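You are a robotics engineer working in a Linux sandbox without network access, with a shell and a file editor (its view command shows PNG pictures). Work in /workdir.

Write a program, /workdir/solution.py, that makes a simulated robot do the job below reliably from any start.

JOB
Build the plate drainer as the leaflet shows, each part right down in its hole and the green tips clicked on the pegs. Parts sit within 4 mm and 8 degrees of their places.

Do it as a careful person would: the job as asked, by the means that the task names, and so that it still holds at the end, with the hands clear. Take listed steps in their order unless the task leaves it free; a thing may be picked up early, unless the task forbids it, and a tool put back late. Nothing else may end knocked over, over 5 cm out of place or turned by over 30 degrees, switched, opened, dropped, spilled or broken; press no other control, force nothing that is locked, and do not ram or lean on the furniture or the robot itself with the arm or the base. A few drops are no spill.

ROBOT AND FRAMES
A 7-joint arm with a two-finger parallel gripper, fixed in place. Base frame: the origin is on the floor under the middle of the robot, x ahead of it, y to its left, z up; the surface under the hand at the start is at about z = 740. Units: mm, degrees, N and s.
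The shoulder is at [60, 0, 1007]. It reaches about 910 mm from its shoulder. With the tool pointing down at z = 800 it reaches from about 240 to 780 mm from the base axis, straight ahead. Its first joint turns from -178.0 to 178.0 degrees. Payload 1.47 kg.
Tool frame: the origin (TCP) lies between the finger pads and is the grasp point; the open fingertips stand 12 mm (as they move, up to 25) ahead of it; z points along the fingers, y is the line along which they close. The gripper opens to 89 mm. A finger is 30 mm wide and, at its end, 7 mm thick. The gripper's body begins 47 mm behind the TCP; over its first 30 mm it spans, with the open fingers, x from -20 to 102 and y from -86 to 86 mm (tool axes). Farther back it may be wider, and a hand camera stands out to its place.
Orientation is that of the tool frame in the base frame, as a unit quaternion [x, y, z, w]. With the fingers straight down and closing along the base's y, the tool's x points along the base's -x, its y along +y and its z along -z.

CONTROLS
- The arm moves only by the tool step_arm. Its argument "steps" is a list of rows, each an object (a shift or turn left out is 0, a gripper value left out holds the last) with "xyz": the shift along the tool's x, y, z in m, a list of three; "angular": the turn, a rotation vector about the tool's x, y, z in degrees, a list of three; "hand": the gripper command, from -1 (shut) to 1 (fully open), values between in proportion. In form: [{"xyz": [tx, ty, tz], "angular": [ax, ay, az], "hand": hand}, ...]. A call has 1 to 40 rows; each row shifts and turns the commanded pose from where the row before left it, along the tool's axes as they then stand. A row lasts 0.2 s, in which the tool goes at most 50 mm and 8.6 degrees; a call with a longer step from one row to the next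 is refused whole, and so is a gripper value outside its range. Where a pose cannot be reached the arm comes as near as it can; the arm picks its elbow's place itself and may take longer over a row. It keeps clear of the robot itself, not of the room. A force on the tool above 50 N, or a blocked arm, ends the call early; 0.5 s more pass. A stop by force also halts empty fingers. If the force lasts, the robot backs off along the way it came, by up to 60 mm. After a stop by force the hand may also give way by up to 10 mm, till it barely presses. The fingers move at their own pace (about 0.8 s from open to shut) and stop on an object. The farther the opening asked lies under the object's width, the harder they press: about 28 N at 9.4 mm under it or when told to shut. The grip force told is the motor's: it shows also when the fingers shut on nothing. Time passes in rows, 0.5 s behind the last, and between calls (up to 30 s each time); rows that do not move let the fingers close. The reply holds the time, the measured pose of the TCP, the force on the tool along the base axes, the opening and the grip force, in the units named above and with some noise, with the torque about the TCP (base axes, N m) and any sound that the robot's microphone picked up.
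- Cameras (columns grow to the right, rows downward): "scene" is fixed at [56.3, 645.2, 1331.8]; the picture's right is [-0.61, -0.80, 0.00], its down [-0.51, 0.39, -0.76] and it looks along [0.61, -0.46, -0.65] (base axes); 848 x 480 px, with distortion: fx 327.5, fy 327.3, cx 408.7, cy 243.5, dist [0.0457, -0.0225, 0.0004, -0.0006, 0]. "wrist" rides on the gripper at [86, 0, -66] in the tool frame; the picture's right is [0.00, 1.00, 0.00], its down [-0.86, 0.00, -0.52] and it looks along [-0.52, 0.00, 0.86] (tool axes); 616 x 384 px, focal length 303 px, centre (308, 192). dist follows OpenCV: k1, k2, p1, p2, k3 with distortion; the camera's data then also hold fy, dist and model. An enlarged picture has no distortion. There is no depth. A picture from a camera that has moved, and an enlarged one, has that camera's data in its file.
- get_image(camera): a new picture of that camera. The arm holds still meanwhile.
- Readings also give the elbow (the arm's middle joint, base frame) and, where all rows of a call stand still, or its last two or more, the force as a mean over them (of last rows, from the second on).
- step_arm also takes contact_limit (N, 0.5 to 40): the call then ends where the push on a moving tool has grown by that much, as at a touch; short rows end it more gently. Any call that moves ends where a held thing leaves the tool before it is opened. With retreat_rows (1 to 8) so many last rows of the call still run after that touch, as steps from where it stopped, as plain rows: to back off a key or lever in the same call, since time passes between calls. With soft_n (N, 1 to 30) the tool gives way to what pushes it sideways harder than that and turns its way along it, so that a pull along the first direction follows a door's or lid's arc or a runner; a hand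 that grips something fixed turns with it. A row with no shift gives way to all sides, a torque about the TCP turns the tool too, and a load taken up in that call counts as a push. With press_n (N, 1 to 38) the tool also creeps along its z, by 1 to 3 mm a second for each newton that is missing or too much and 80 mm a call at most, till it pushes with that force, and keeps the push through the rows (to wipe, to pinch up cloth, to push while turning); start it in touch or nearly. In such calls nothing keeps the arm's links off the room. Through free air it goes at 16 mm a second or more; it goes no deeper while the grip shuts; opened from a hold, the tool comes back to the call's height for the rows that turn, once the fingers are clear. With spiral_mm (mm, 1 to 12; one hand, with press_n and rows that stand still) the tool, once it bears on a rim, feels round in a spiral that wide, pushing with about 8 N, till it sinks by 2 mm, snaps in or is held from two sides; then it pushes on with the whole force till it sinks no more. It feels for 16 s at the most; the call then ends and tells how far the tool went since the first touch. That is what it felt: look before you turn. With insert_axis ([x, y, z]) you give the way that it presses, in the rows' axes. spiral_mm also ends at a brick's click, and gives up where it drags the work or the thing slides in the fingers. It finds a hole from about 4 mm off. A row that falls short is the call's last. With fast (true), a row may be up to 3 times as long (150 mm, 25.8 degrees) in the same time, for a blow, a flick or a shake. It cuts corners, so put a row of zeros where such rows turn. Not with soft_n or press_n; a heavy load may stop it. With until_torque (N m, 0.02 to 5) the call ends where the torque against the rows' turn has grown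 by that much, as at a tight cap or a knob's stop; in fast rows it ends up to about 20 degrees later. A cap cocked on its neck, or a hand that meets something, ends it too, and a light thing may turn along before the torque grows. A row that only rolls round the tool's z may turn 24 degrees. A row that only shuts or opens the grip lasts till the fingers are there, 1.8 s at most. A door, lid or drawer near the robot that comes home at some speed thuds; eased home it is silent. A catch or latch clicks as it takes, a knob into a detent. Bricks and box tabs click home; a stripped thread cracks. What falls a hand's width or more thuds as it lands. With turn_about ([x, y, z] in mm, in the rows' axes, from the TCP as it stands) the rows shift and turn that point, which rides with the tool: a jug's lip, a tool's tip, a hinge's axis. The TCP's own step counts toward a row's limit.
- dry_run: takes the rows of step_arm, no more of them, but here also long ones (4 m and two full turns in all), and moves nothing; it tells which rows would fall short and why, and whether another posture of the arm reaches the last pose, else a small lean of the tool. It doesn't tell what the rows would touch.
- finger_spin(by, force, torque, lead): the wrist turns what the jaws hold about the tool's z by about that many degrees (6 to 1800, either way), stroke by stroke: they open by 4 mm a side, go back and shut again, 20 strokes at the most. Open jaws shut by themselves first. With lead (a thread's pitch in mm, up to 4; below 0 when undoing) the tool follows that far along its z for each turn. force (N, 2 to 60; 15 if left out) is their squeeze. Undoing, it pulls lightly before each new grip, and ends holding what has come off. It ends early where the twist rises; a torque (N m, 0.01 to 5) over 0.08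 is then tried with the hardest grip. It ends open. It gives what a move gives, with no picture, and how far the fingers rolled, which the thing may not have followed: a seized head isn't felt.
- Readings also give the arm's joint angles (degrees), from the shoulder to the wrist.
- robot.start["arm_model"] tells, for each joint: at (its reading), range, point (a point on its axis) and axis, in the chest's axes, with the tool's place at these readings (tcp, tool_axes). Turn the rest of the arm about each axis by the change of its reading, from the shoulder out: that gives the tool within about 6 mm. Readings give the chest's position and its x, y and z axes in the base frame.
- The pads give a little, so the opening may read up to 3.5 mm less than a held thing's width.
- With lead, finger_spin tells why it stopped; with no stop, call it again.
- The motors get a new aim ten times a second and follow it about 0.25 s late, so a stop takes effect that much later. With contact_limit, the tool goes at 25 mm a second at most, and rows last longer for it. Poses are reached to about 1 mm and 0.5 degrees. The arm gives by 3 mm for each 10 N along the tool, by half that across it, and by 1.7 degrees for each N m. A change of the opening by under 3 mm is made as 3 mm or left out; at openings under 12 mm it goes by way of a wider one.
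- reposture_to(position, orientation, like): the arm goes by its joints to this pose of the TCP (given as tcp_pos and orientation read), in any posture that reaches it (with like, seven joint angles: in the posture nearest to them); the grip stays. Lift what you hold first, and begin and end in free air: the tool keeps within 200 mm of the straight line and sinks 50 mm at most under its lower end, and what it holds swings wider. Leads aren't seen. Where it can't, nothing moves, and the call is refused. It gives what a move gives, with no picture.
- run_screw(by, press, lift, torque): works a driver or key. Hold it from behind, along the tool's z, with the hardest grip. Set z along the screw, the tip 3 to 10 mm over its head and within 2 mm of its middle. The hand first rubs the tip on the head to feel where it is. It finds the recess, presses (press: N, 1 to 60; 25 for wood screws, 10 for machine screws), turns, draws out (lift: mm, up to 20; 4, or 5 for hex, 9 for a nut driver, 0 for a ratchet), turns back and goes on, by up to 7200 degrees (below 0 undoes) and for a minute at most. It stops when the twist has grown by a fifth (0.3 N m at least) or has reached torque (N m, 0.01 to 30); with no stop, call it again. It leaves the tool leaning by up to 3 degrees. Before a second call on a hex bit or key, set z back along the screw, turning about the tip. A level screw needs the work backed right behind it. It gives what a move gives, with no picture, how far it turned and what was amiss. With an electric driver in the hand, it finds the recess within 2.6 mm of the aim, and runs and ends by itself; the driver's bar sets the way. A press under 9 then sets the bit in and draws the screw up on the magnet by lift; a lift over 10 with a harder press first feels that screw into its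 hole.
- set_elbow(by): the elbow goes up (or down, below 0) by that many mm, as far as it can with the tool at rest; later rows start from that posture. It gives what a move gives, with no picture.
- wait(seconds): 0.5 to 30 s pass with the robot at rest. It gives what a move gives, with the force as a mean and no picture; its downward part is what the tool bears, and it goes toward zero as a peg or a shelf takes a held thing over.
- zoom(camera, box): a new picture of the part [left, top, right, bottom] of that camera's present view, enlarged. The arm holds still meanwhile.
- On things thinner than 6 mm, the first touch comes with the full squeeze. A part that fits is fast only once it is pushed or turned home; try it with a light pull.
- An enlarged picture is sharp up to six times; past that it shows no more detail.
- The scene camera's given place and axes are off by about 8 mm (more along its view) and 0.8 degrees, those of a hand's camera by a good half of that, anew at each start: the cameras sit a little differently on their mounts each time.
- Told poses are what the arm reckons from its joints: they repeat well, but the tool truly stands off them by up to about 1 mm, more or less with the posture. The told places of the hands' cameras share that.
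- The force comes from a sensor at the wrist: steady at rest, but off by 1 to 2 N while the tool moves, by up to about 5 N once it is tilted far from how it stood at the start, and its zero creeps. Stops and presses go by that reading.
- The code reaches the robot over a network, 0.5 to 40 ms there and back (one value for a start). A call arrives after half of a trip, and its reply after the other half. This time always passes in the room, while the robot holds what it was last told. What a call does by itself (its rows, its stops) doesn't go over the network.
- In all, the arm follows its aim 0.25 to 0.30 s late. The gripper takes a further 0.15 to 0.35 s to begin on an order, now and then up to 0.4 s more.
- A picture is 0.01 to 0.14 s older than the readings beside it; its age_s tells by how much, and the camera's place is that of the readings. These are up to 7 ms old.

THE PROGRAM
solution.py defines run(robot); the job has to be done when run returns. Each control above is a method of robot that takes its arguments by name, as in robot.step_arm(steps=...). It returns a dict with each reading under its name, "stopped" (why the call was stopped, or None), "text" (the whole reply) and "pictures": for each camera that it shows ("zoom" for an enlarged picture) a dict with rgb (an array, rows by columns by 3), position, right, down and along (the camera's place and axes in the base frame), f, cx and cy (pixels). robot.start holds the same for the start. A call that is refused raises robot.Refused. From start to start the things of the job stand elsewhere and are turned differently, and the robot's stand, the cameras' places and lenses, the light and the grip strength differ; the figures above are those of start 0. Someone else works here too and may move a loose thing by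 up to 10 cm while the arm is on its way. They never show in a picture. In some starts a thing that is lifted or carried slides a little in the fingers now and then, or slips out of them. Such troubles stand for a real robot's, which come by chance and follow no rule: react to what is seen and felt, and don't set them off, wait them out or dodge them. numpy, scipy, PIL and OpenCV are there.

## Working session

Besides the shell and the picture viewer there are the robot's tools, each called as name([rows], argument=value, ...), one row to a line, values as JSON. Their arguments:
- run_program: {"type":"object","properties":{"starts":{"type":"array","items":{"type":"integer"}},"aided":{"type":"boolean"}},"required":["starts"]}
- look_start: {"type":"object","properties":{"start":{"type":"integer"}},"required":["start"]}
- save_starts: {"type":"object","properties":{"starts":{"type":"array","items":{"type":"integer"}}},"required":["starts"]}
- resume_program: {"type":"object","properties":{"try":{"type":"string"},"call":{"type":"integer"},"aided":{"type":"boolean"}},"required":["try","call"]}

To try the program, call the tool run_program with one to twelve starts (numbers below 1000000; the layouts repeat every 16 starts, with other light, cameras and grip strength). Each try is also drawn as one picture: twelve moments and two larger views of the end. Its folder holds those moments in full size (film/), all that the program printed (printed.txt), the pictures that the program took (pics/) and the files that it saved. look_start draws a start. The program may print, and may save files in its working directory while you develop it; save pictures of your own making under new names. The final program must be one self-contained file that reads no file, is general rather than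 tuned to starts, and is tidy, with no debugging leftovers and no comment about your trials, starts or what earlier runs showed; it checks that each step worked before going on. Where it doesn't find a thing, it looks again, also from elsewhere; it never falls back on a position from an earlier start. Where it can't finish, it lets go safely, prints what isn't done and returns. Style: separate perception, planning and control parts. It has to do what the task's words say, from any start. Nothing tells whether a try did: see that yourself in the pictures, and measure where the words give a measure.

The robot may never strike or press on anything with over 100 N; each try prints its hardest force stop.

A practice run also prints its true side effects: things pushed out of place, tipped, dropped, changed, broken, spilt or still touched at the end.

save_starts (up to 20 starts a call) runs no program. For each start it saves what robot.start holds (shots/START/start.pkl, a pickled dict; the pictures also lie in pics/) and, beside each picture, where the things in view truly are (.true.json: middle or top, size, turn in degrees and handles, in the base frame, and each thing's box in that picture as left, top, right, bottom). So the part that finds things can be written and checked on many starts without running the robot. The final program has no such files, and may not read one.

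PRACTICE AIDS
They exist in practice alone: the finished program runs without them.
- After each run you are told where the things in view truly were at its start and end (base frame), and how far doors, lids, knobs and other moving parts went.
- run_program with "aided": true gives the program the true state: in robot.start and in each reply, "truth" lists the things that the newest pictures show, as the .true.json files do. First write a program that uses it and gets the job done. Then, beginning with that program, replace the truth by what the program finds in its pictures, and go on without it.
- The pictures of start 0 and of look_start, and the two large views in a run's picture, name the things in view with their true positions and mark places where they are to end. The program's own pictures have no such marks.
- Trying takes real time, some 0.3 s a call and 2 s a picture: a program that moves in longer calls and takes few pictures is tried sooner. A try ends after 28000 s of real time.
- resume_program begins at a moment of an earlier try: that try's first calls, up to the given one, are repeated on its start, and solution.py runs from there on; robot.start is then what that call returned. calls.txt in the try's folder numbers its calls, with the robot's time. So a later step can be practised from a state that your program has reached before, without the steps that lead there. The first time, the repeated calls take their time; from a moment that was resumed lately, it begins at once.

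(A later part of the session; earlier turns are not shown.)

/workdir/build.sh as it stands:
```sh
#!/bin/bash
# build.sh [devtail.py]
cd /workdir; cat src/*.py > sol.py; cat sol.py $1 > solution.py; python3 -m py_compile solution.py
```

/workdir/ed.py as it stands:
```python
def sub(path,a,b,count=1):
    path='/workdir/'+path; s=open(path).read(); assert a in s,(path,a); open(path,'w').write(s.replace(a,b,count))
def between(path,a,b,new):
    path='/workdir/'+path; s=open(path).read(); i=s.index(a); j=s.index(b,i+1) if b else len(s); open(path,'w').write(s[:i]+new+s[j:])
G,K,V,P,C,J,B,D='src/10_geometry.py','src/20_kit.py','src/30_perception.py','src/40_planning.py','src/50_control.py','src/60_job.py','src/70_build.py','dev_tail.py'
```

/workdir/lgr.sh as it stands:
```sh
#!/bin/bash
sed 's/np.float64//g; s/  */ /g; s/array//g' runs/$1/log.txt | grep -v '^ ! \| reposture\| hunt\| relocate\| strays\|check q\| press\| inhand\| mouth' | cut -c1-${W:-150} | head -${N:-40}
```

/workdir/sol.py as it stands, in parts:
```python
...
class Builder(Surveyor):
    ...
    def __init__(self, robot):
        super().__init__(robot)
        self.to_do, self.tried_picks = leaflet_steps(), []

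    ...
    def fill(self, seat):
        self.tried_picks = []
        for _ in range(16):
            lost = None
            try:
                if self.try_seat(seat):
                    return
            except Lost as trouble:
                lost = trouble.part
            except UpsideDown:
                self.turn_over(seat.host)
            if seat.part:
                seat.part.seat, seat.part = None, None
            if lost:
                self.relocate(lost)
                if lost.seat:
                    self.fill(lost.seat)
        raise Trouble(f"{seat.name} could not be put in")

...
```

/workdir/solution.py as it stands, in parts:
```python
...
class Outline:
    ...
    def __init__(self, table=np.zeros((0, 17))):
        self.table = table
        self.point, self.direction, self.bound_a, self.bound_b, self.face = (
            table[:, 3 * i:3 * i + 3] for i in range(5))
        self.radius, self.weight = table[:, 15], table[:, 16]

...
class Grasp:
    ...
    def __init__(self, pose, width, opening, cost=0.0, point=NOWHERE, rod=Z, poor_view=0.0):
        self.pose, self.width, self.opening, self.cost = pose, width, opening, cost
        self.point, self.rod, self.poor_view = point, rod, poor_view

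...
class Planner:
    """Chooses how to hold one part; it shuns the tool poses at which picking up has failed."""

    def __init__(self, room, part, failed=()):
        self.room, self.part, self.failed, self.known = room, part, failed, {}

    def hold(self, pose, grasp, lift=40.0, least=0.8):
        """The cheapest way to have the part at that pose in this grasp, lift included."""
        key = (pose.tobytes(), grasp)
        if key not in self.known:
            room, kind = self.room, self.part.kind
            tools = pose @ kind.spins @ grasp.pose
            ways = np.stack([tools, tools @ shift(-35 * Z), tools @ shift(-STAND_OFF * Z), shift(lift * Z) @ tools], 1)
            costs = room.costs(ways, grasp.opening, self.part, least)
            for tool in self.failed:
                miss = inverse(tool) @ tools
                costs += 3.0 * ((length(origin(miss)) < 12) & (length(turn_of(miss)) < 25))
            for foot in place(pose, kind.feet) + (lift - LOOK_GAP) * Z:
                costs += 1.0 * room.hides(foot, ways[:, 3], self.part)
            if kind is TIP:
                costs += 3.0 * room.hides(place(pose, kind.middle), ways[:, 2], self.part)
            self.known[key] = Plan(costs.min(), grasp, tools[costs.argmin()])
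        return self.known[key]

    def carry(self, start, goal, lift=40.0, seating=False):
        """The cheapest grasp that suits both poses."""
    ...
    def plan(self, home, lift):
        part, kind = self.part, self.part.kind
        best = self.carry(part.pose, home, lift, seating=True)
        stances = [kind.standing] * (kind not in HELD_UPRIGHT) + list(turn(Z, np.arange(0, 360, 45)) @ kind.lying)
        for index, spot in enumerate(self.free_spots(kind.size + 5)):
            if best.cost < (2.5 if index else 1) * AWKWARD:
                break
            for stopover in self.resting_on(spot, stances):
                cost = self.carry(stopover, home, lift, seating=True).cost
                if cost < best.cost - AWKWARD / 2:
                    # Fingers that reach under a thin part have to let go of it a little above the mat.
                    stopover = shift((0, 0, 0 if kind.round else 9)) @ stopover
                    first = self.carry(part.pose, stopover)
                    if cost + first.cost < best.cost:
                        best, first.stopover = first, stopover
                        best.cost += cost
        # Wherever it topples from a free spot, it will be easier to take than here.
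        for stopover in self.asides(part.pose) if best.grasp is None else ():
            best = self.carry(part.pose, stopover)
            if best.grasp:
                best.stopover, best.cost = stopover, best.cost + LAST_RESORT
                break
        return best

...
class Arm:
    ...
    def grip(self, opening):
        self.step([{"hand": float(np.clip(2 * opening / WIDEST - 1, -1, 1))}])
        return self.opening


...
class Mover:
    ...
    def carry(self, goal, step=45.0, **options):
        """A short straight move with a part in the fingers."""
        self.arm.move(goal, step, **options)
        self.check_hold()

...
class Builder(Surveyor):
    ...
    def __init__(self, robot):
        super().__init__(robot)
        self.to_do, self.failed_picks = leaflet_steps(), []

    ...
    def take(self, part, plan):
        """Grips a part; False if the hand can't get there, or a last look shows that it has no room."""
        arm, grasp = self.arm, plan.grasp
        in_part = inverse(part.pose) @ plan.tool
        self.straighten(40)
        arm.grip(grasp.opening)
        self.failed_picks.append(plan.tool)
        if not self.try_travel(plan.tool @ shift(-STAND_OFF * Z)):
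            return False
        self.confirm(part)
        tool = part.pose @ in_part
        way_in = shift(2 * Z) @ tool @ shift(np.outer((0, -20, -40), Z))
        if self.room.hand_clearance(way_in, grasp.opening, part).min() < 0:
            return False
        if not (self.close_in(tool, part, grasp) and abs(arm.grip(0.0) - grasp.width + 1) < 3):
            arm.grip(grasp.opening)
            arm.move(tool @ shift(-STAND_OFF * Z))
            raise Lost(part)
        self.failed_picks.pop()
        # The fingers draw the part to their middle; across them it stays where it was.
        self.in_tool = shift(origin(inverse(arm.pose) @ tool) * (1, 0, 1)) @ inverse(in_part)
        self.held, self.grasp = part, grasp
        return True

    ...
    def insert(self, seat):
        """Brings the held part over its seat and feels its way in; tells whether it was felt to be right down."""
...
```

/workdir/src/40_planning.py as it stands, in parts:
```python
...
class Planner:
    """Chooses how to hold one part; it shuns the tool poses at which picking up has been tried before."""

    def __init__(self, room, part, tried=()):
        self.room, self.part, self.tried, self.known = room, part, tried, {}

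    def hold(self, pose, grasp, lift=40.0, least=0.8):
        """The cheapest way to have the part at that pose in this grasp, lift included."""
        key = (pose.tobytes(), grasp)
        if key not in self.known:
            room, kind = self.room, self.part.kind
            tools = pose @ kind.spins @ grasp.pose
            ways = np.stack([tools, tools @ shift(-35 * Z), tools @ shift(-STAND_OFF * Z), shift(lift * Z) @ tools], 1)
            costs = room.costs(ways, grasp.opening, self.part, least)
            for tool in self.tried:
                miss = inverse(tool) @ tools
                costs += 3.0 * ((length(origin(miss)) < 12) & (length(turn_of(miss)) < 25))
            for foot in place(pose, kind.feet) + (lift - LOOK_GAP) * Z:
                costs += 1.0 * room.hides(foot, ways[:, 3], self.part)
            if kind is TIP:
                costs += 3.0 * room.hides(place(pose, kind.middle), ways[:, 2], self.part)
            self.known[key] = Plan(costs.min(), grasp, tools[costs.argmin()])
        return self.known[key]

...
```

```bash
cd /workdir && cp -r src tmp/src_recess && cp tmp/src_046/* src/ && cat > tmp/e89.py <<'E'
from ed import *
sub(B,"        self.failed_picks.pop()\n","")
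sub(B,"failed_picks","tried_picks",9)
sub(P,'it shuns the tool poses at which picking up has failed."""','it shuns the tool poses at which picking up has been tried before."""')
sub(P,"def __init__(self, room, part, failed=()):\n        self.room, self.part, self.failed, self.known = room, part, failed, {}","def __init__(self, room, part, tried=()):\n        self.room, self.part, self.tried, self.known = room, part, tried, {}")
sub(P,"for tool in self.failed:","for tool in self.tried:")
sub(B,"abs(arm.grip(0.0) - grasp.width + 1) < 3)","-4 < arm.grip(0.0) - grasp.width < 3.2)")
sub(B,"""        self.tried_picks = []
        for _ in range(10):""","""        self.tried_picks = []
        for _ in range(14):""")
sub(P,"""        best = self.carry(part.pose, home, lift, seating=True)
        stances""","""        best = self.carry(part.pose, home, lift, seating=True)
        if best.grasp is None and all(np.isinf(self.hold(part.pose, grasp).cost) for grasp in kind.grasps):
            return best
        stances""")
E
python3 -c "import sys; sys.path.insert(0,'.'); exec(open('tmp/e89.py').read())" && ./build.sh && diff tmp/final_046.py solution.py; python3 mkdev.py resume=047_start190:hoop6 upto=hoop6; grep -n "hoop 6" runs/047_start190/log.txt | head -3; sed -n '386,392p' runs/047_start190/calls.txt
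```

```text
1450c1450
<     """Chooses how to hold one part; it shuns the tool poses at which picking up has failed."""
---
>     """Chooses how to hold one part; it shuns the tool poses at which picking up has been tried before."""
1452,1453c1452,1453
<     def __init__(self, room, part, failed=()):
<         self.room, self.part, self.failed, self.known = room, part, failed, {}
---
>     def __init__(self, room, part, tried=()):
>         self.room, self.part, self.tried, self.known = room, part, tried, {}
1463c1463
<             for tool in self.failed:
---
>             for tool in self.tried:
1515a1516,1517
>         if best.grasp is None and all(np.isinf(self.hold(part.pose, grasp).cost) for grasp in kind.grasps):
>             return best
1976c1978
<         self.to_do, self.failed_picks = leaflet_steps(), []
---
>         self.to_do, self.tried_picks = leaflet_steps(), []
1999c2001
<             plan = Planner(self.room, part, self.failed_picks).plan(self.home_of(seat), seat.depth + LOOK_GAP)
---
>             plan = Planner(self.room, part, self.tried_picks).plan(self.home_of(seat), seat.depth + LOOK_GAP)
2046c2048
<         self.failed_picks.append(plan.tool)
---
>         self.tried_picks.append(plan.tool)
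2054c2056
<         if not (self.close_in(tool, part, grasp) and abs(arm.grip(0.0) - grasp.width + 1) < 3):
---
>         if not (self.close_in(tool, part, grasp) and -4 < arm.grip(0.0) - grasp.width < 3.2):
2058d2059
<         self.failed_picks.pop()
2348,2349c2349,2350
<         self.failed_picks = []
<         for _ in range(10):
---
>         self.tried_picks = []
>         for _ in range(14):
call 379
170:== hoop 6 t 537.6 # 379
386 548.2 s step_arm
387 549.3 s step_arm
388 550.7 s step_arm
389 551.5 s step_arm
390 554.0 s step_arm
391 555.1 s reposture_to
392 557.9 s step_arm
```

```bash
cd /workdir && python3 mkdev.py resume=047_start190:hoop6:near upto=hoop6
```

```text
call 379
```

resume_program(try="047_start190", call=389)

```text
start 190: the program ran to its end; ended at 726 s after 76 calls; force stops 0; side effects: none; picture: runs/049_start190/film.png
truly, at the start (base frame, mm): tall plate hoop middle [22.0, 671.0, 804.0], turned -45.0 degrees; tall plate hoop middle [69.0, 624.0, 804.0], turned -45.0 degrees; tall plate hoop middle [92.0, 601.0, 804.0], turned -45.0 degrees; tall plate hoop middle [139.0, 554.0, 804.0], turned -45.0 degrees; low saucer hoop middle [48.0, 645.0, 788.0], turned -45.0 degrees; low saucer hoop middle [118.0, 575.0, 788.0], turned -45.0 degrees; low saucer hoop middle [165.0, 528.0, 788.0], turned -45.0 degrees; glass peg middle [442.0, 187.0, 807.0], turned -45.0 degrees; glass peg middle [482.0, 148.0, 807.0], turned -45.0 degrees; glass peg middle [521.0, 108.0, 807.0], turned -45.0 degrees; glass peg middle [561.0, 69.0, 807.0], turned -45.0 degrees; cutlery pot middle [564.0, 311.0, 797.0], turned -128.0 degrees; pot drain insert middle [633.0, 217.0, 809.0], turned -72.0 degrees; peg tip middle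 [351.0, 175.0, 761.0], turned -51.0 degrees; peg tip middle [386.0, 71.0, 761.0], turned -140.0 degrees; peg tip middle [482.0, 100.0, 761.0], turned 120.0 degrees
truly, at the end (base frame, mm): tall plate hoop middle [255.0, 396.0, 812.0], turned -45.0 degrees; tall plate hoop middle [234.0, 417.0, 812.0], turned -45.0 degrees; tall plate hoop middle [213.0, 439.0, 812.0], turned -45.0 degrees; tall plate hoop middle [192.0, 460.0, 812.0], turned -45.0 degrees; low saucer hoop middle [48.0, 645.0, 788.0], turned -45.0 degrees; low saucer hoop middle [296.0, 354.0, 796.0], turned -45.0 degrees; low saucer hoop middle [276.0, 375.0, 796.0], turned 135.0 degrees; glass peg middle [285.0, 518.0, 815.0], turned -53.0 degrees; glass peg middle [341.0, 462.0, 815.0], turned -12.0 degrees; glass peg middle [398.0, 405.0, 815.0], turned -5.0 degrees; glass peg middle [455.0, 348.0, 815.0], turned -68.0 degrees; cutlery pot middle [564.0, 311.0, 797.0], turned -128.0 degrees; pot drain insert middle [633.0, 217.0, 809.0], turned -72.0 degrees; peg tip middle [285.0, 518.0, 872.0], turned 9.0 degrees; peg tip middle [341.0, 462.0, 872.0], turned 59.0 degrees; peg tip middle [398.0, 405.0, 872.0], turned 58.0 degrees
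The plate drainer is built.  hoop 6 {'relocate': 2, 'press 4 ': 1, 'check q': 2, 'left the': 1}
cpu 64 calls 76
```

```bash
cd /workdir; ./build.sh; N=45 ./lgr.sh $(ls runs | tail -1) | grep -v '^==.*\(peg\|tip\)'
```

```text
 inspect 0.98 [ -7. 315. -7.] [0.01 1. 0. ] 
 -> low hoop [ -7. 315. -7.] 90 missing 0 
== hoop 6 t 587.5 # 19
 plan 14.2 lean 15 twist 45 grasp 79 stop [-128. 288. -14.] cpu 16.0
 confirm q 0.93 moved [-1.57 -0.65 0. ] tilt 90.0
 #27 622.9 ['stopped in row 4: the held thing left the tool; the commanded pose is now the measured one'] [62.6, 578.3, 818.0] [-0.2, 0.2, 0.1] 0.0
 inspect 1.02 [ -8. 314. -7.] [-0. 1. 0.] 
 -> low hoop [ -8. 314. -7.] 90 missing 0 
 plan 13.3 lean 30 twist 45 grasp 65 stop None cpu 12.4
 confirm q 0.46 moved [-4.38 -2.18 0. ] tilt 90.0
The plate drainer is built.
```

```bash
cd /workdir && ./build.sh && cp solution.py tmp/final_050.py && rm -rf tmp/src_050 && cp -r src tmp/src_050 && wc -l solution.py && awk 'length>120' solution.py | wc -l && grep -c "DEV\|pickle" solution.py; tail -12 solution.py
```

```text
2391 solution.py
0
0
            self.let_go()
        self.arm.move(shift(100 * Z) @ self.arm.aim)


def run(robot):
    builder = Builder(robot)
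    try:
        builder.build()
        print("The plate drainer is built.")
    except Exception as trouble:  # whatever has gone wrong, the hand is to let go and withdraw
        print(f"Stopped: {trouble}. Not done: {', '.join(seat.name for seat in builder.to_do)}.")
    builder.withdraw()
```

run_program(starts=[196,197,198,199,200,201,202,203,204,205,206,207])

```text
start 196: the program ran to its end; ended at 894 s after 572 calls; force stops 0; side effects: none; picture: runs/050_start196/film.png
truly, at the start (base frame, mm): tall plate hoop middle [93.0, 671.0, 804.0], turned -45.0 degrees; tall plate hoop middle [140.0, 624.0, 804.0], turned -45.0 degrees; tall plate hoop middle [163.0, 601.0, 804.0], turned -45.0 degrees; tall plate hoop middle [210.0, 554.0, 804.0], turned -45.0 degrees; low saucer hoop middle [119.0, 645.0, 788.0], turned -45.0 degrees; low saucer hoop middle [189.0, 575.0, 788.0], turned -45.0 degrees; low saucer hoop middle [235.0, 528.0, 788.0], turned -45.0 degrees; glass peg middle [513.0, 187.0, 807.0], turned -45.0 degrees; glass peg middle [552.0, 148.0, 807.0], turned -45.0 degrees; glass peg middle [592.0, 108.0, 807.0], turned -45.0 degrees; glass peg middle [631.0, 69.0, 807.0], turned -45.0 degrees; cutlery pot middle [592.0, 261.0, 797.0], turned 106.0 degrees; pot drain insert middle [720.0, 246.0, 809.0], turned -57.0 degrees; peg tip middle [398.0, 101.0, 751.0], turned 157.0 degrees; peg tip middle [499.0, 107.0, 761.0], turned -98.0 degrees; peg tip middle [501.0, -4.0, 749.0], turned -53.0 degrees
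truly, at the end (base frame, mm): tall plate hoop middle [325.0, 396.0, 812.0], turned -45.0 degrees; tall plate hoop middle [305.0, 418.0, 812.0], turned -45.0 degrees; tall plate hoop middle [284.0, 439.0, 812.0], turned -45.0 degrees; tall plate hoop middle [262.0, 460.0, 812.0], turned -45.0 degrees; low saucer hoop middle [390.0, 331.0, 796.0], turned -45.0 degrees; low saucer hoop middle [368.0, 354.0, 796.0], turned -45.0 degrees; low saucer hoop middle [346.0, 375.0, 796.0], turned 135.0 degrees; glass peg middle [357.0, 518.0, 815.0], turned -152.0 degrees; glass peg middle [412.0, 462.0, 815.0], turned -13.0 degrees; glass peg middle [469.0, 405.0, 815.0], turned 130.0 degrees; glass peg middle [526.0, 348.0, 815.0], turned -13.0 degrees; cutlery pot middle [446.0, 276.0, 805.0], turned 109.0 degrees; pot drain insert middle [444.0, 275.0, 821.0], turned -49.0 degrees; peg tip middle [412.0, 462.0, 872.0], turned 166.0 degrees; peg tip middle [469.0, 405.0, 872.0], turned -65.0 degrees; peg tip middle [357.0, 518.0, 872.0], turned -135.0 degrees
The plate drainer is built.

start 197: the program ran to its end; ended at 742 s after 480 calls; force stops 0; side effects: none; picture: runs/050_start197/film.png
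truly, at the start (base frame, mm): tall plate hoop middle [440.0, 558.0, 804.0], turned -90.0 degrees; tall plate hoop middle [440.0, 492.0, 804.0], turned -90.0 degrees; tall plate hoop middle [440.0, 459.0, 804.0], turned -90.0 degrees; tall plate hoop middle [440.0, 393.0, 804.0], turned -90.0 degrees; low saucer hoop middle [440.0, 522.0, 788.0], turned -90.0 degrees; low saucer hoop middle [440.0, 423.0, 788.0], turned -90.0 degrees; low saucer hoop middle [440.0, 357.0, 788.0], turned -90.0 degrees; glass peg middle [395.0, -80.0, 807.0], turned -90.0 degrees; glass peg middle [395.0, -136.0, 807.0], turned -90.0 degrees; glass peg middle [395.0, -192.0, 807.0], turned -90.0 degrees; glass peg middle [395.0, -248.0, 807.0], turned -90.0 degrees; cutlery pot middle [507.0, -186.0, 797.0], turned 89.0 degrees; pot drain insert middle [594.0, -136.0, 809.0], turned -162.0 degrees; peg tip middle [312.0, 0.0, 761.0], turned 146.0 degrees; peg tip middle [357.0, -101.0, 761.0], turned 135.0 degrees; peg tip middle [272.0, -202.0, 761.0], turned -18.0 degrees
truly, at the end (base frame, mm): tall plate hoop middle [411.0, 200.0, 812.0], turned -90.0 degrees; tall plate hoop middle [411.0, 229.0, 812.0], turned -90.0 degrees; tall plate hoop middle [411.0, 260.0, 812.0], turned -90.0 degrees; tall plate hoop middle [411.0, 290.0, 812.0], turned -90.0 degrees; low saucer hoop middle [410.0, 110.0, 796.0], turned -90.0 degrees; low saucer hoop middle [411.0, 140.0, 796.0], turned -90.0 degrees; low saucer hoop middle [411.0, 170.0, 796.0], turned 90.0 degrees; glass peg middle [518.0, 265.0, 815.0], turned 123.0 degrees; glass peg middle [519.0, 185.0, 815.0], turned -35.0 degrees; glass peg middle [518.0, 105.0, 815.0], turned -50.0 degrees; glass peg middle [518.0,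 25.0, 815.0], turned -55.0 degrees; cutlery pot middle [410.0, 30.0, 805.0], turned -41.0 degrees; pot drain insert middle [409.0, 31.0, 821.0], turned -135.0 degrees; peg tip middle [518.0, 265.0, 872.0], turned 170.0 degrees; peg tip middle [519.0, 185.0, 872.0], turned -151.0 degrees; peg tip middle [518.0, 105.0, 872.0], turned 50.0 degrees
The plate drainer is built.

start 198: the program ran to its end; ended at 730 s after 439 calls; force stops 0; side effects: none; picture: runs/050_start198/film.png
truly, at the start (base frame, mm): tall plate hoop middle [22.0, 741.0, 804.0], turned -45.0 degrees; tall plate hoop middle [69.0, 695.0, 804.0], turned -45.0 degrees; tall plate hoop middle [92.0, 671.0, 804.0], turned -45.0 degrees; tall plate hoop middle [139.0, 625.0, 804.0], turned -45.0 degrees; low saucer hoop middle [48.0, 716.0, 788.0], turned -45.0 degrees; low saucer hoop middle [118.0, 646.0, 788.0], turned -45.0 degrees; low saucer hoop middle [165.0, 599.0, 788.0], turned -45.0 degrees; glass peg middle [442.0, 258.0, 807.0], turned -45.0 degrees; glass peg middle [482.0, 218.0, 807.0], turned -45.0 degrees; glass peg middle [521.0, 179.0, 807.0], turned -45.0 degrees; glass peg middle [561.0, 139.0, 807.0], turned -45.0 degrees; cutlery pot middle [565.0, 306.0, 797.0], turned -150.0 degrees; pot drain insert middle [696.0, 432.0, 756.0], turned 130.0 degrees; peg tip middle [345.0, 238.0, 761.0], turned -74.0 degrees; peg tip middle [409.0, 126.0, 761.0], turned 70.0 degrees; peg tip middle [495.0, 158.0, 761.0], turned 49.0 degrees
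truly, at the end (base frame, mm): tall plate hoop middle [255.0, 467.0, 812.0], turned -45.0 degrees; tall plate hoop middle [234.0, 488.0, 812.0], turned -45.0 degrees; tall plate hoop middle [212.0, 510.0, 812.0], turned -45.0 degrees; tall plate hoop middle [191.0, 531.0, 812.0], turned -45.0 degrees; low saucer hoop middle [319.0, 404.0, 796.0], turned -45.0 degrees; low saucer hoop middle [297.0, 425.0, 796.0], turned -45.0 degrees; low saucer hoop middle [275.0, 445.0, 796.0], turned 135.0 degrees; glass peg middle [341.0, 533.0, 815.0], turned -117.0 degrees; glass peg middle [398.0, 476.0, 815.0], turned 150.0 degrees; glass peg middle [454.0, 420.0, 815.0], turned -20.0 degrees; cutlery pot middle [375.0, 346.0, 805.0], turned -120.0 degrees; pot drain insert middle [374.0, 346.0, 821.0], turned 27.0 degrees; peg tip middle [285.0, 589.0, 872.0], turned -132.0 degrees; peg tip middle [341.0, 533.0, 872.0], turned -93.0 degrees; peg tip middle [398.0, 476.0, 872.0], turned -30.0 degrees; peg tip middle [454.0, 420.0, 872.0], turned -141.0 degrees
The plate drainer is built.

start 199: the program ran to its end; ended at 694 s after 471 calls; force stops 0; side effects: none; picture: runs/050_start199/film.png
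truly, at the start (base frame, mm): tall plate hoop middle [22.0, 741.0, 804.0], turned -45.0 degrees; tall plate hoop middle [69.0, 695.0, 804.0], turned -45.0 degrees; tall plate hoop middle [92.0, 671.0, 804.0], turned -45.0 degrees; tall plate hoop middle [139.0, 625.0, 804.0], turned -45.0 degrees; low saucer hoop middle [48.0, 716.0, 788.0], turned -45.0 degrees; low saucer hoop middle [118.0, 646.0, 788.0], turned -45.0 degrees; low saucer hoop middle [165.0, 599.0, 788.0], turned -45.0 degrees; glass peg middle [442.0, 258.0, 807.0], turned -45.0 degrees; glass peg middle [482.0, 218.0, 807.0], turned -45.0 degrees; glass peg middle [521.0, 179.0, 807.0], turned -45.0 degrees; glass peg middle [561.0, 139.0, 807.0], turned -45.0 degrees; cutlery pot middle [514.0, 302.0, 797.0], turned -38.0 degrees; pot drain insert middle [625.0, 304.0, 809.0], turned 119.0 degrees; peg tip middle [312.0, 257.0, 761.0], turned 86.0 degrees; peg tip middle [425.0, 210.0, 761.0], turned -124.0 degrees; peg tip middle [507.0, 135.0, 761.0], turned -102.0 degrees
truly, at the end (base frame, mm): tall plate hoop middle [255.0, 467.0, 812.0], turned -45.0 degrees; tall plate hoop middle [234.0, 488.0, 812.0], turned -45.0 degrees; tall plate hoop middle [213.0, 510.0, 812.0], turned -45.0 degrees; tall plate hoop middle [192.0, 531.0, 812.0], turned -45.0 degrees; low saucer hoop middle [319.0, 403.0, 796.0], turned -45.0 degrees; low saucer hoop middle [298.0, 425.0, 796.0], turned -45.0 degrees; low saucer hoop middle [277.0, 446.0, 796.0], turned 135.0 degrees; glass peg middle [285.0, 589.0, 815.0], turned 95.0 degrees; glass peg middle [341.0, 533.0, 815.0], turned -5.0 degrees; glass peg middle [398.0, 476.0, 815.0], turned -10.0 degrees; glass peg middle [455.0, 419.0, 815.0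], turned 36.0 degrees; cutlery pot middle [375.0, 347.0, 805.0], turned -16.0 degrees; pot drain insert middle [375.0, 347.0, 821.0], turned -77.0 degrees; peg tip middle [285.0, 589.0, 872.0], turned 135.0 degrees; peg tip middle [341.0, 533.0, 871.0], turned 118.0 degrees; peg tip middle [398.0, 476.0, 871.0], turned -9.0 degrees
The plate drainer is built.

start 200: the program ran to its end; ended at 620 s after 419 calls; force stops 0; side effects: none; picture: runs/050_start200/film.png
truly, at the start (base frame, mm): tall plate hoop middle [93.0, 741.0, 804.0], turned -45.0 degrees; tall plate hoop middle [140.0, 695.0, 804.0], turned -45.0 degrees; tall plate hoop middle [163.0, 671.0, 804.0], turned -45.0 degrees; tall plate hoop middle [210.0, 625.0, 804.0], turned -45.0 degrees; low saucer hoop middle [119.0, 716.0, 788.0], turned -45.0 degrees; low saucer hoop middle [189.0, 646.0, 788.0], turned -45.0 degrees; low saucer hoop middle [235.0, 599.0, 788.0], turned -45.0 degrees; glass peg middle [513.0, 258.0, 807.0], turned -45.0 degrees; glass peg middle [552.0, 218.0, 807.0], turned -45.0 degrees; glass peg middle [592.0, 179.0, 807.0], turned -45.0 degrees; glass peg middle [631.0, 139.0, 807.0], turned -45.0 degrees; cutlery pot middle [651.0, 354.0, 797.0], turned 13.0 degrees; pot drain insert middle [736.0, 306.0, 809.0], turned -1.0 degrees; peg tip middle [451.0, 236.0, 761.0], turned -35.0 degrees; peg tip middle [507.0, 190.0, 761.0], turned -63.0 degrees; peg tip middle [523.0, 97.0, 761.0], turned 73.0 degrees
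truly, at the end (base frame, mm): tall plate hoop middle [326.0, 467.0, 812.0], turned -45.0 degrees; tall plate hoop middle [305.0, 488.0, 812.0], turned -45.0 degrees; tall plate hoop middle [283.0, 509.0, 812.0], turned -45.0 degrees; tall plate hoop middle [262.0, 531.0, 812.0], turned -45.0 degrees; low saucer hoop middle [389.0, 404.0, 796.0], turned -45.0 degrees; low saucer hoop middle [369.0, 424.0, 796.0], turned -45.0 degrees; low saucer hoop middle [347.0, 445.0, 796.0], turned 135.0 degrees; glass peg middle [356.0, 589.0, 815.0], turned -101.0 degrees; glass peg middle [412.0, 533.0, 815.0], turned -15.0 degrees; glass peg middle [469.0, 476.0, 815.0], turned -19.0 degrees; glass peg middle [526.0, 419.0, 815.0], turned -3.0 degrees; cutlery pot middle [445.0, 346.0, 805.0], turned -101.0 degrees; pot drain insert middle [444.0, 345.0, 821.0], turned 14.0 degrees; peg tip middle [356.0, 589.0, 872.0], turned -176.0 degrees; peg tip middle [412.0, 533.0, 872.0], turned -102.0 degrees; peg tip middle [469.0, 476.0, 872.0], turned 65.0 degrees
The plate drainer is built.

start 201: the program ran to its end; ended at 713 s after 453 calls; force stops 0; side effects: none; picture: runs/050_start201/film.png
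truly, at the start (base frame, mm): tall plate hoop middle [-13.0, 777.0, 804.0], turned -45.0 degrees; tall plate hoop middle [34.0, 730.0, 804.0], turned -45.0 degrees; tall plate hoop middle [57.0, 707.0, 804.0], turned -45.0 degrees; tall plate hoop middle [104.0, 660.0, 804.0], turned -45.0 degrees; low saucer hoop middle [13.0, 751.0, 788.0], turned -45.0 degrees; low saucer hoop middle [83.0, 681.0, 788.0], turned -45.0 degrees; low saucer hoop middle [129.0, 634.0, 788.0], turned -45.0 degrees; glass peg middle [407.0, 293.0, 807.0], turned -45.0 degrees; glass peg middle [446.0, 254.0, 807.0], turned -45.0 degrees; glass peg middle [486.0, 214.0, 807.0], turned -45.0 degrees; glass peg middle [525.0, 175.0, 807.0], turned -45.0 degrees; cutlery pot middle [527.0, 405.0, 797.0], turned -13.0 degrees; pot drain insert middle [580.0, 290.0, 809.0], turned -45.0 degrees; peg tip middle [274.0, 267.0, 761.0], turned -48.0 degrees; peg tip middle [327.0, 175.0, 751.0], turned 91.0 degrees; peg tip middle [450.0, 200.0, 761.0], turned -139.0 degrees
truly, at the end (base frame, mm): tall plate hoop middle [219.0, 502.0, 812.0], turned -45.0 degrees; tall plate hoop middle [199.0, 524.0, 812.0], turned -45.0 degrees; tall plate hoop middle [178.0, 545.0, 812.0], turned -45.0 degrees; tall plate hoop middle [156.0, 566.0, 812.0], turned -45.0 degrees; low saucer hoop middle [261.0, 462.0, 796.0], turned -45.0 degrees; low saucer hoop middle [241.0, 482.0, 796.0], turned -45.0 degrees; low saucer hoop middle [285.0, 438.0, 796.0], turned -45.0 degrees; glass peg middle [250.0, 624.0, 815.0], turned 122.0 degrees; glass peg middle [306.0, 568.0, 815.0], turned 134.0 degrees; glass peg middle [363.0, 511.0, 815.0], turned 122.0 degrees; glass peg middle [420.0, 454.0, 815.0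], turned -17.0 degrees; cutlery pot middle [339.0, 383.0, 805.0], turned -119.0 degrees; pot drain insert middle [339.0, 383.0, 821.0], turned -1.0 degrees; peg tip middle [250.0, 624.0, 872.0], turned 40.0 degrees; peg tip middle [306.0, 568.0, 872.0], turned 45.0 degrees; peg tip middle [363.0, 511.0, 872.0], turned -55.0 degrees
The plate drainer is built.

start 202: the program ran to its end; ended at 423 s after 271 calls; force stops 0; side effects: drainer hoop0 on the floor; picture: runs/050_start202/film.png
truly, at the start (base frame, mm): tall plate hoop middle [93.0, 741.0, 804.0], turned -45.0 degrees; tall plate hoop middle [140.0, 695.0, 804.0], turned -45.0 degrees; tall plate hoop middle [163.0, 671.0, 804.0], turned -45.0 degrees; tall plate hoop middle [210.0, 625.0, 804.0], turned -45.0 degrees; low saucer hoop middle [119.0, 716.0, 788.0], turned -45.0 degrees; low saucer hoop middle [189.0, 646.0, 788.0], turned -45.0 degrees; low saucer hoop middle [235.0, 599.0, 788.0], turned -45.0 degrees; glass peg middle [513.0, 258.0, 807.0], turned -45.0 degrees; glass peg middle [552.0, 218.0, 807.0], turned -45.0 degrees; glass peg middle [592.0, 179.0, 807.0], turned -45.0 degrees; glass peg middle [631.0, 139.0, 807.0], turned -45.0 degrees; cutlery pot middle [615.0, 325.0, 797.0], turned -45.0 degrees; pot drain insert middle [765.0, 445.0, 756.0], turned -46.0 degrees; peg tip middle [417.0, 197.0, 761.0], turned 140.0 degrees; peg tip middle [474.0, 116.0, 761.0], turned 119.0 degrees; peg tip middle [520.0, 87.0, 761.0], turned -166.0 degrees
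truly, at the end (base frame, mm): tall plate hoop middle [-1177.0, 641.0, 3.0], turned 110.0 degrees; tall plate hoop middle [305.0, 488.0, 812.0], turned -45.0 degrees; tall plate hoop middle [283.0, 510.0, 812.0], turned -45.0 degrees; tall plate hoop middle [262.0, 531.0, 812.0], turned -45.0 degrees; low saucer hoop middle [119.0, 716.0, 788.0], turned -45.0 degrees; low saucer hoop middle [189.0, 646.0, 788.0], turned -45.0 degrees; low saucer hoop middle [235.0, 599.0, 788.0], turned -45.0 degrees; glass peg middle [412.0, 532.0, 815.0], turned -10.0 degrees; glass peg middle [468.0, 476.0, 815.0], turned -20.0 degrees; glass peg middle [525.0, 419.0, 815.0], turned -10.0 degrees; cutlery pot middle [615.0, 325.0, 797.0], turned -45.0 degrees; pot drain insert middle [765.0, 445.0, 756.0], turned -46.0 degrees; peg tip middle [356.0, 589.0, 871.0], turned 17.0 degrees; peg tip middle [412.0, 532.0, 871.0], turned -7.0 degrees; peg tip middle [469.0, 476.0, 871.0], turned 23.0 degrees; peg tip middle [525.0, 419.0, 871.0], turned 38.0 degrees
Stopped: the hand finds no way to its goal. Not done: hoop 4, hoop 5, hoop 6, hoop 7, pot, insert.

start 203: the program ran to its end; ended at 675 s after 434 calls; force stops 0; side effects: none; picture: runs/050_start203/film.png
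truly, at the start (base frame, mm): tall plate hoop middle [164.0, 671.0, 804.0], turned -45.0 degrees; tall plate hoop middle [210.0, 624.0, 804.0], turned -45.0 degrees; tall plate hoop middle [234.0, 601.0, 804.0], turned -45.0 degrees; tall plate hoop middle [280.0, 554.0, 804.0], turned -45.0 degrees; low saucer hoop middle [190.0, 645.0, 788.0], turned -45.0 degrees; low saucer hoop middle [260.0, 575.0, 788.0], turned -45.0 degrees; low saucer hoop middle [306.0, 528.0, 788.0], turned -45.0 degrees; glass peg middle [583.0, 187.0, 807.0], turned -45.0 degrees; glass peg middle [623.0, 148.0, 807.0], turned -45.0 degrees; glass peg middle [663.0, 108.0, 807.0], turned -45.0 degrees; glass peg middle [702.0, 69.0, 807.0], turned -45.0 degrees; cutlery pot middle [634.0, 252.0, 797.0], turned -133.0 degrees; pot drain insert middle [730.0, 158.0, 809.0], turned 161.0 degrees; peg tip middle [427.0, 123.0, 749.0], turned -47.0 degrees; peg tip middle [547.0, 49.0, 761.0], turned 67.0 degrees; peg tip middle [622.0, 29.0, 761.0], turned 133.0 degrees
truly, at the end (base frame, mm): tall plate hoop middle [397.0, 396.0, 812.0], turned -45.0 degrees; tall plate hoop middle [375.0, 418.0, 812.0], turned -45.0 degrees; tall plate hoop middle [354.0, 439.0, 812.0], turned -45.0 degrees; tall plate hoop middle [333.0, 460.0, 812.0], turned -45.0 degrees; low saucer hoop middle [461.0, 331.0, 796.0], turned -45.0 degrees; low saucer hoop middle [438.0, 355.0, 796.0], turned -45.0 degrees; low saucer hoop middle [418.0, 375.0, 796.0], turned 135.0 degrees; glass peg middle [426.0, 519.0, 815.0], turned -19.0 degrees; glass peg middle [483.0, 462.0, 815.0], turned -13.0 degrees; glass peg middle [540.0, 405.0, 815.0], turned -18.0 degrees; glass peg middle [597.0, 348.0,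 815.0], turned 111.0 degrees; cutlery pot middle [517.0, 276.0, 805.0], turned 50.0 degrees; pot drain insert middle [516.0, 276.0, 821.0], turned -79.0 degrees; peg tip middle [597.0, 348.0, 872.0], turned 165.0 degrees; peg tip middle [426.0, 519.0, 872.0], turned 138.0 degrees; peg tip middle [483.0, 462.0, 872.0], turned -117.0 degrees
The plate drainer is built.

start 204: the program ran to its end; ended at 970 s after 569 calls; force stops 0; side effects: none; picture: runs/050_start204/film.png
truly, at the start (base frame, mm): tall plate hoop middle [490.0, 559.0, 804.0], turned -90.0 degrees; tall plate hoop middle [490.0, 493.0, 804.0], turned -90.0 degrees; tall plate hoop middle [490.0, 460.0, 804.0], turned -90.0 degrees; tall plate hoop middle [490.0, 394.0, 804.0], turned -90.0 degrees; low saucer hoop middle [490.0, 522.0, 788.0], turned -90.0 degrees; low saucer hoop middle [490.0, 423.0, 788.0], turned -90.0 degrees; low saucer hoop middle [490.0, 357.0, 788.0], turned -90.0 degrees; glass peg middle [445.0, -80.0, 807.0], turned -90.0 degrees; glass peg middle [445.0, -136.0, 807.0], turned -90.0 degrees; glass peg middle [445.0, -192.0, 807.0], turned -90.0 degrees; glass peg middle [445.0, -248.0, 807.0], turned -90.0 degrees; cutlery pot middle [574.0, -86.0, 797.0], turned -73.0 degrees; pot drain insert middle [528.0, -221.0, 809.0], turned -179.0 degrees; peg tip middle [392.0, -118.0, 761.0], turned 94.0 degrees; peg tip middle [408.0, -163.0, 761.0], turned 163.0 degrees; peg tip middle [352.0, -198.0, 761.0], turned -153.0 degrees
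truly, at the end (base frame, mm): tall plate hoop middle [461.0, 200.0, 812.0], turned -90.0 degrees; tall plate hoop middle [461.0, 230.0, 812.0], turned -90.0 degrees; tall plate hoop middle [461.0, 260.0, 812.0], turned -90.0 degrees; tall plate hoop middle [461.0, 290.0, 812.0], turned -90.0 degrees; low saucer hoop middle [461.0, 110.0, 796.0], turned -90.0 degrees; low saucer hoop middle [460.0, 142.0, 796.0], turned -90.0 degrees; low saucer hoop middle [460.0, 172.0, 796.0], turned 90.0 degrees; glass peg middle [568.0, 265.0, 815.0], turned -42.0 degrees; glass peg middle [568.0, 185.0, 815.0], turned -46.0 degrees; glass peg middle [568.0, 105.0, 815.0], turned -40.0 degrees; glass peg middle [568.0, 25.0, 815.0], turned -56.0 degrees; cutlery pot middle [461.0, 30.0, 805.0], turned -37.0 degrees; pot drain insert middle [461.0, 31.0, 821.0], turned 2.0 degrees; peg tip middle [568.0, 265.0, 872.0], turned 151.0 degrees; peg tip middle [568.0, 185.0, 872.0], turned -75.0 degrees; peg tip middle [568.0, 105.0, 872.0], turned -106.0 degrees
The plate drainer is built.

start 205: the program ran to its end; ended at 697 s after 455 calls; force stops 0; side effects: none; picture: runs/050_start205/film.png
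truly, at the start (base frame, mm): tall plate hoop middle [490.0, 558.0, 804.0], turned -90.0 degrees; tall plate hoop middle [490.0, 492.0, 804.0], turned -90.0 degrees; tall plate hoop middle [490.0, 459.0, 804.0], turned -90.0 degrees; tall plate hoop middle [490.0, 393.0, 804.0], turned -90.0 degrees; low saucer hoop middle [490.0, 522.0, 788.0], turned -90.0 degrees; low saucer hoop middle [490.0, 423.0, 788.0], turned -90.0 degrees; low saucer hoop middle [490.0, 357.0, 788.0], turned -90.0 degrees; glass peg middle [445.0, -80.0, 807.0], turned -90.0 degrees; glass peg middle [445.0, -136.0, 807.0], turned -90.0 degrees; glass peg middle [445.0, -192.0, 807.0], turned -90.0 degrees; glass peg middle [445.0, -248.0, 807.0], turned -90.0 degrees; cutlery pot middle [636.0, -194.0, 797.0], turned -93.0 degrees; pot drain insert middle [596.0, -72.0, 809.0], turned 63.0 degrees; peg tip middle [294.0, -21.0, 749.0], turned -87.0 degrees; peg tip middle [305.0, -122.0, 751.0], turned -166.0 degrees; peg tip middle [332.0, -215.0, 761.0], turned 89.0 degrees
truly, at the end (base frame, mm): tall plate hoop middle [460.0, 200.0, 812.0], turned -90.0 degrees; tall plate hoop middle [460.0, 230.0, 812.0], turned -90.0 degrees; tall plate hoop middle [461.0, 260.0, 812.0], turned -90.0 degrees; tall plate hoop middle [461.0, 290.0, 812.0], turned -90.0 degrees; low saucer hoop middle [460.0, 110.0, 796.0], turned -90.0 degrees; low saucer hoop middle [460.0, 138.0, 796.0], turned -90.0 degrees; low saucer hoop middle [461.0, 170.0, 796.0], turned 90.0 degrees; glass peg middle [568.0, 265.0, 815.0], turned 164.0 degrees; glass peg middle [568.0, 185.0, 815.0], turned 157.0 degrees; glass peg middle [568.0, 105.0, 815.0], turned -56.0 degrees; glass peg middle [568.0,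 25.0, 815.0], turned -60.0 degrees; cutlery pot middle [460.0, 30.0, 805.0], turned 170.0 degrees; pot drain insert middle [459.0, 30.0, 821.0], turned -42.0 degrees; peg tip middle [568.0, 25.0, 872.0], turned -180.0 degrees; peg tip middle [568.0, 265.0, 872.0], turned -135.0 degrees; peg tip middle [568.0, 185.0, 872.0], turned -28.0 degrees
The plate drainer is built.

start 206: the program ran to its end; ended at 672 s after 425 calls; force stops 0; side effects: none; picture: runs/050_start206/film.png
truly, at the start (base frame, mm): tall plate hoop middle [22.0, 671.0, 804.0], turned -45.0 degrees; tall plate hoop middle [69.0, 624.0, 804.0], turned -45.0 degrees; tall plate hoop middle [92.0, 601.0, 804.0], turned -45.0 degrees; tall plate hoop middle [139.0, 554.0, 804.0], turned -45.0 degrees; low saucer hoop middle [48.0, 645.0, 788.0], turned -45.0 degrees; low saucer hoop middle [118.0, 575.0, 788.0], turned -45.0 degrees; low saucer hoop middle [165.0, 528.0, 788.0], turned -45.0 degrees; glass peg middle [442.0, 187.0, 807.0], turned -45.0 degrees; glass peg middle [482.0, 148.0, 807.0], turned -45.0 degrees; glass peg middle [521.0, 108.0, 807.0], turned -45.0 degrees; glass peg middle [561.0, 69.0, 807.0], turned -45.0 degrees; cutlery pot middle [564.0, 311.0, 797.0], turned -128.0 degrees; pot drain insert middle [633.0, 217.0, 809.0], turned -72.0 degrees; peg tip middle [351.0, 175.0, 761.0], turned -51.0 degrees; peg tip middle [386.0, 71.0, 761.0], turned -140.0 degrees; peg tip middle [482.0, 100.0, 761.0], turned 120.0 degrees
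truly, at the end (base frame, mm): tall plate hoop middle [255.0, 397.0, 812.0], turned -45.0 degrees; tall plate hoop middle [234.0, 417.0, 812.0], turned -45.0 degrees; tall plate hoop middle [213.0, 439.0, 812.0], turned -45.0 degrees; tall plate hoop middle [191.0, 459.0, 812.0], turned -45.0 degrees; low saucer hoop middle [319.0, 333.0, 796.0], turned -45.0 degrees; low saucer hoop middle [296.0, 355.0, 796.0], turned -45.0 degrees; low saucer hoop middle [275.0, 376.0, 796.0], turned 135.0 degrees; glass peg middle [285.0, 518.0, 815.0], turned 91.0 degrees; glass peg middle [342.0, 461.0, 815.0], turned -25.0 degrees; glass peg middle [398.0, 405.0, 815.0], turned 3.0 degrees; glass peg middle [454.0, 348.0, 815.0], turned 93.0 degrees; cutlery pot middle [375.0, 276.0, 805.0], turned 115.0 degrees; pot drain insert middle [374.0, 276.0, 821.0], turned -137.0 degrees; peg tip middle [285.0, 518.0, 872.0], turned -41.0 degrees; peg tip middle [342.0, 461.0, 872.0], turned 162.0 degrees; peg tip middle [399.0, 405.0, 872.0], turned 122.0 degrees
The plate drainer is built.

start 207: the program ran to its end; ended at 598 s after 398 calls; force stops 0; side effects: none; picture: runs/050_start207/film.png
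truly, at the start (base frame, mm): tall plate hoop middle [58.0, 635.0, 804.0], turned -45.0 degrees; tall plate hoop middle [104.0, 589.0, 804.0], turned -45.0 degrees; tall plate hoop middle [128.0, 565.0, 804.0], turned -45.0 degrees; tall plate hoop middle [174.0, 519.0, 804.0], turned -45.0 degrees; low saucer hoop middle [83.0, 610.0, 788.0], turned -45.0 degrees; low saucer hoop middle [153.0, 540.0, 788.0], turned -45.0 degrees; low saucer hoop middle [200.0, 493.0, 788.0], turned -45.0 degrees; glass peg middle [477.0, 152.0, 807.0], turned -45.0 degrees; glass peg middle [517.0, 112.0, 807.0], turned -45.0 degrees; glass peg middle [557.0, 73.0, 807.0], turned -45.0 degrees; glass peg middle [596.0, 33.0, 807.0], turned -45.0 degrees; cutlery pot middle [580.0, 249.0, 797.0], turned 118.0 degrees; pot drain insert middle [712.0, 190.0, 809.0], turned 99.0 degrees; peg tip middle [339.0, 114.0, 761.0], turned 149.0 degrees; peg tip middle [424.0, 64.0, 761.0], turned 30.0 degrees; peg tip middle [479.0, 27.0, 761.0], turned -121.0 degrees
truly, at the end (base frame, mm): tall plate hoop middle [291.0, 361.0, 812.0], turned -45.0 degrees; tall plate hoop middle [269.0, 382.0, 812.0], turned -45.0 degrees; tall plate hoop middle [248.0, 403.0, 812.0], turned -45.0 degrees; tall plate hoop middle [227.0, 425.0, 812.0], turned -45.0 degrees; low saucer hoop middle [353.0, 299.0, 796.0], turned -45.0 degrees; low saucer hoop middle [333.0, 319.0, 796.0], turned -45.0 degrees; low saucer hoop middle [312.0, 340.0, 796.0], turned 135.0 degrees; glass peg middle [320.0, 483.0, 815.0], turned 45.0 degrees; glass peg middle [377.0, 426.0, 815.0], turned -92.0 degrees; glass peg middle [434.0, 369.0, 815.0], turned 70.0 degrees; glass peg middle [490.0, 313.0, 815.0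], turned 55.0 degrees; cutlery pot middle [411.0, 240.0, 805.0], turned 110.0 degrees; pot drain insert middle [411.0, 239.0, 821.0], turned 116.0 degrees; peg tip middle [320.0, 483.0, 872.0], turned -145.0 degrees; peg tip middle [377.0, 426.0, 872.0], turned 163.0 degrees; peg tip middle [434.0, 370.0, 871.0], turned 55.0 degrees
The plate drainer is built.
```

```bash
cd /workdir && ls runs/050_start202 runs/050_start202/film && tail -40 runs/050_start202/calls.txt && cat runs/050_start202/printed.txt && cmp solution.py tmp/final_050.py && echo same
```

```text
runs/050_start202:
calls.txt
film
film.png
pics
printed.txt
solution.py

runs/050_start202/film:
00_0s.png
01_28s.png
02_61s.png
03_89s.png
04_105s.png
05_136s.png
06_162s.png
07_205s.png
08_242s.png
09_300s.png
10_355s.png
11_423s.png
229 374.5 s step_arm
230 376.3 s step_arm
231 377.6 s step_arm
232 377.6 s zoom
233 378.5 s step_arm
234 379.3 s step_arm
235 380.0 s step_arm
236 382.1 s step_arm
237 384.5 s step_arm
238 386.4 s step_arm
239 387.6 s step_arm
240 388.9 s step_arm
241 388.9 s zoom
242 390.1 s step_arm
243 392.3 s step_arm
244 392.3 s zoom
245 394.6 s step_arm
246 396.7 s step_arm
247 398.0 s step_arm
248 399.0 s step_arm
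249 402.6 s step_arm
250 403.3 s step_arm
251 404.1 s step_arm
252 405.0 s step_arm
253 407.6 s set_elbow
254 408.8 s step_arm
255 410.0 s step_arm
256 410.8 s step_arm
257 411.5 s step_arm
258 412.8 s set_elbow
259 413.6 s step_arm
260 414.8 s step_arm
261 415.6 s step_arm
262 416.5 s step_arm
263 417.6 s set_elbow
264 418.6 s step_arm
265 419.4 s step_arm
266 420.5 s step_arm
267 421.9 s step_arm
268 422.6 s step_arm
Stopped: the hand finds no way to its goal. Not done: hoop 4, hoop 5, hoop 6, hoop 7, pot, insert.
same
```

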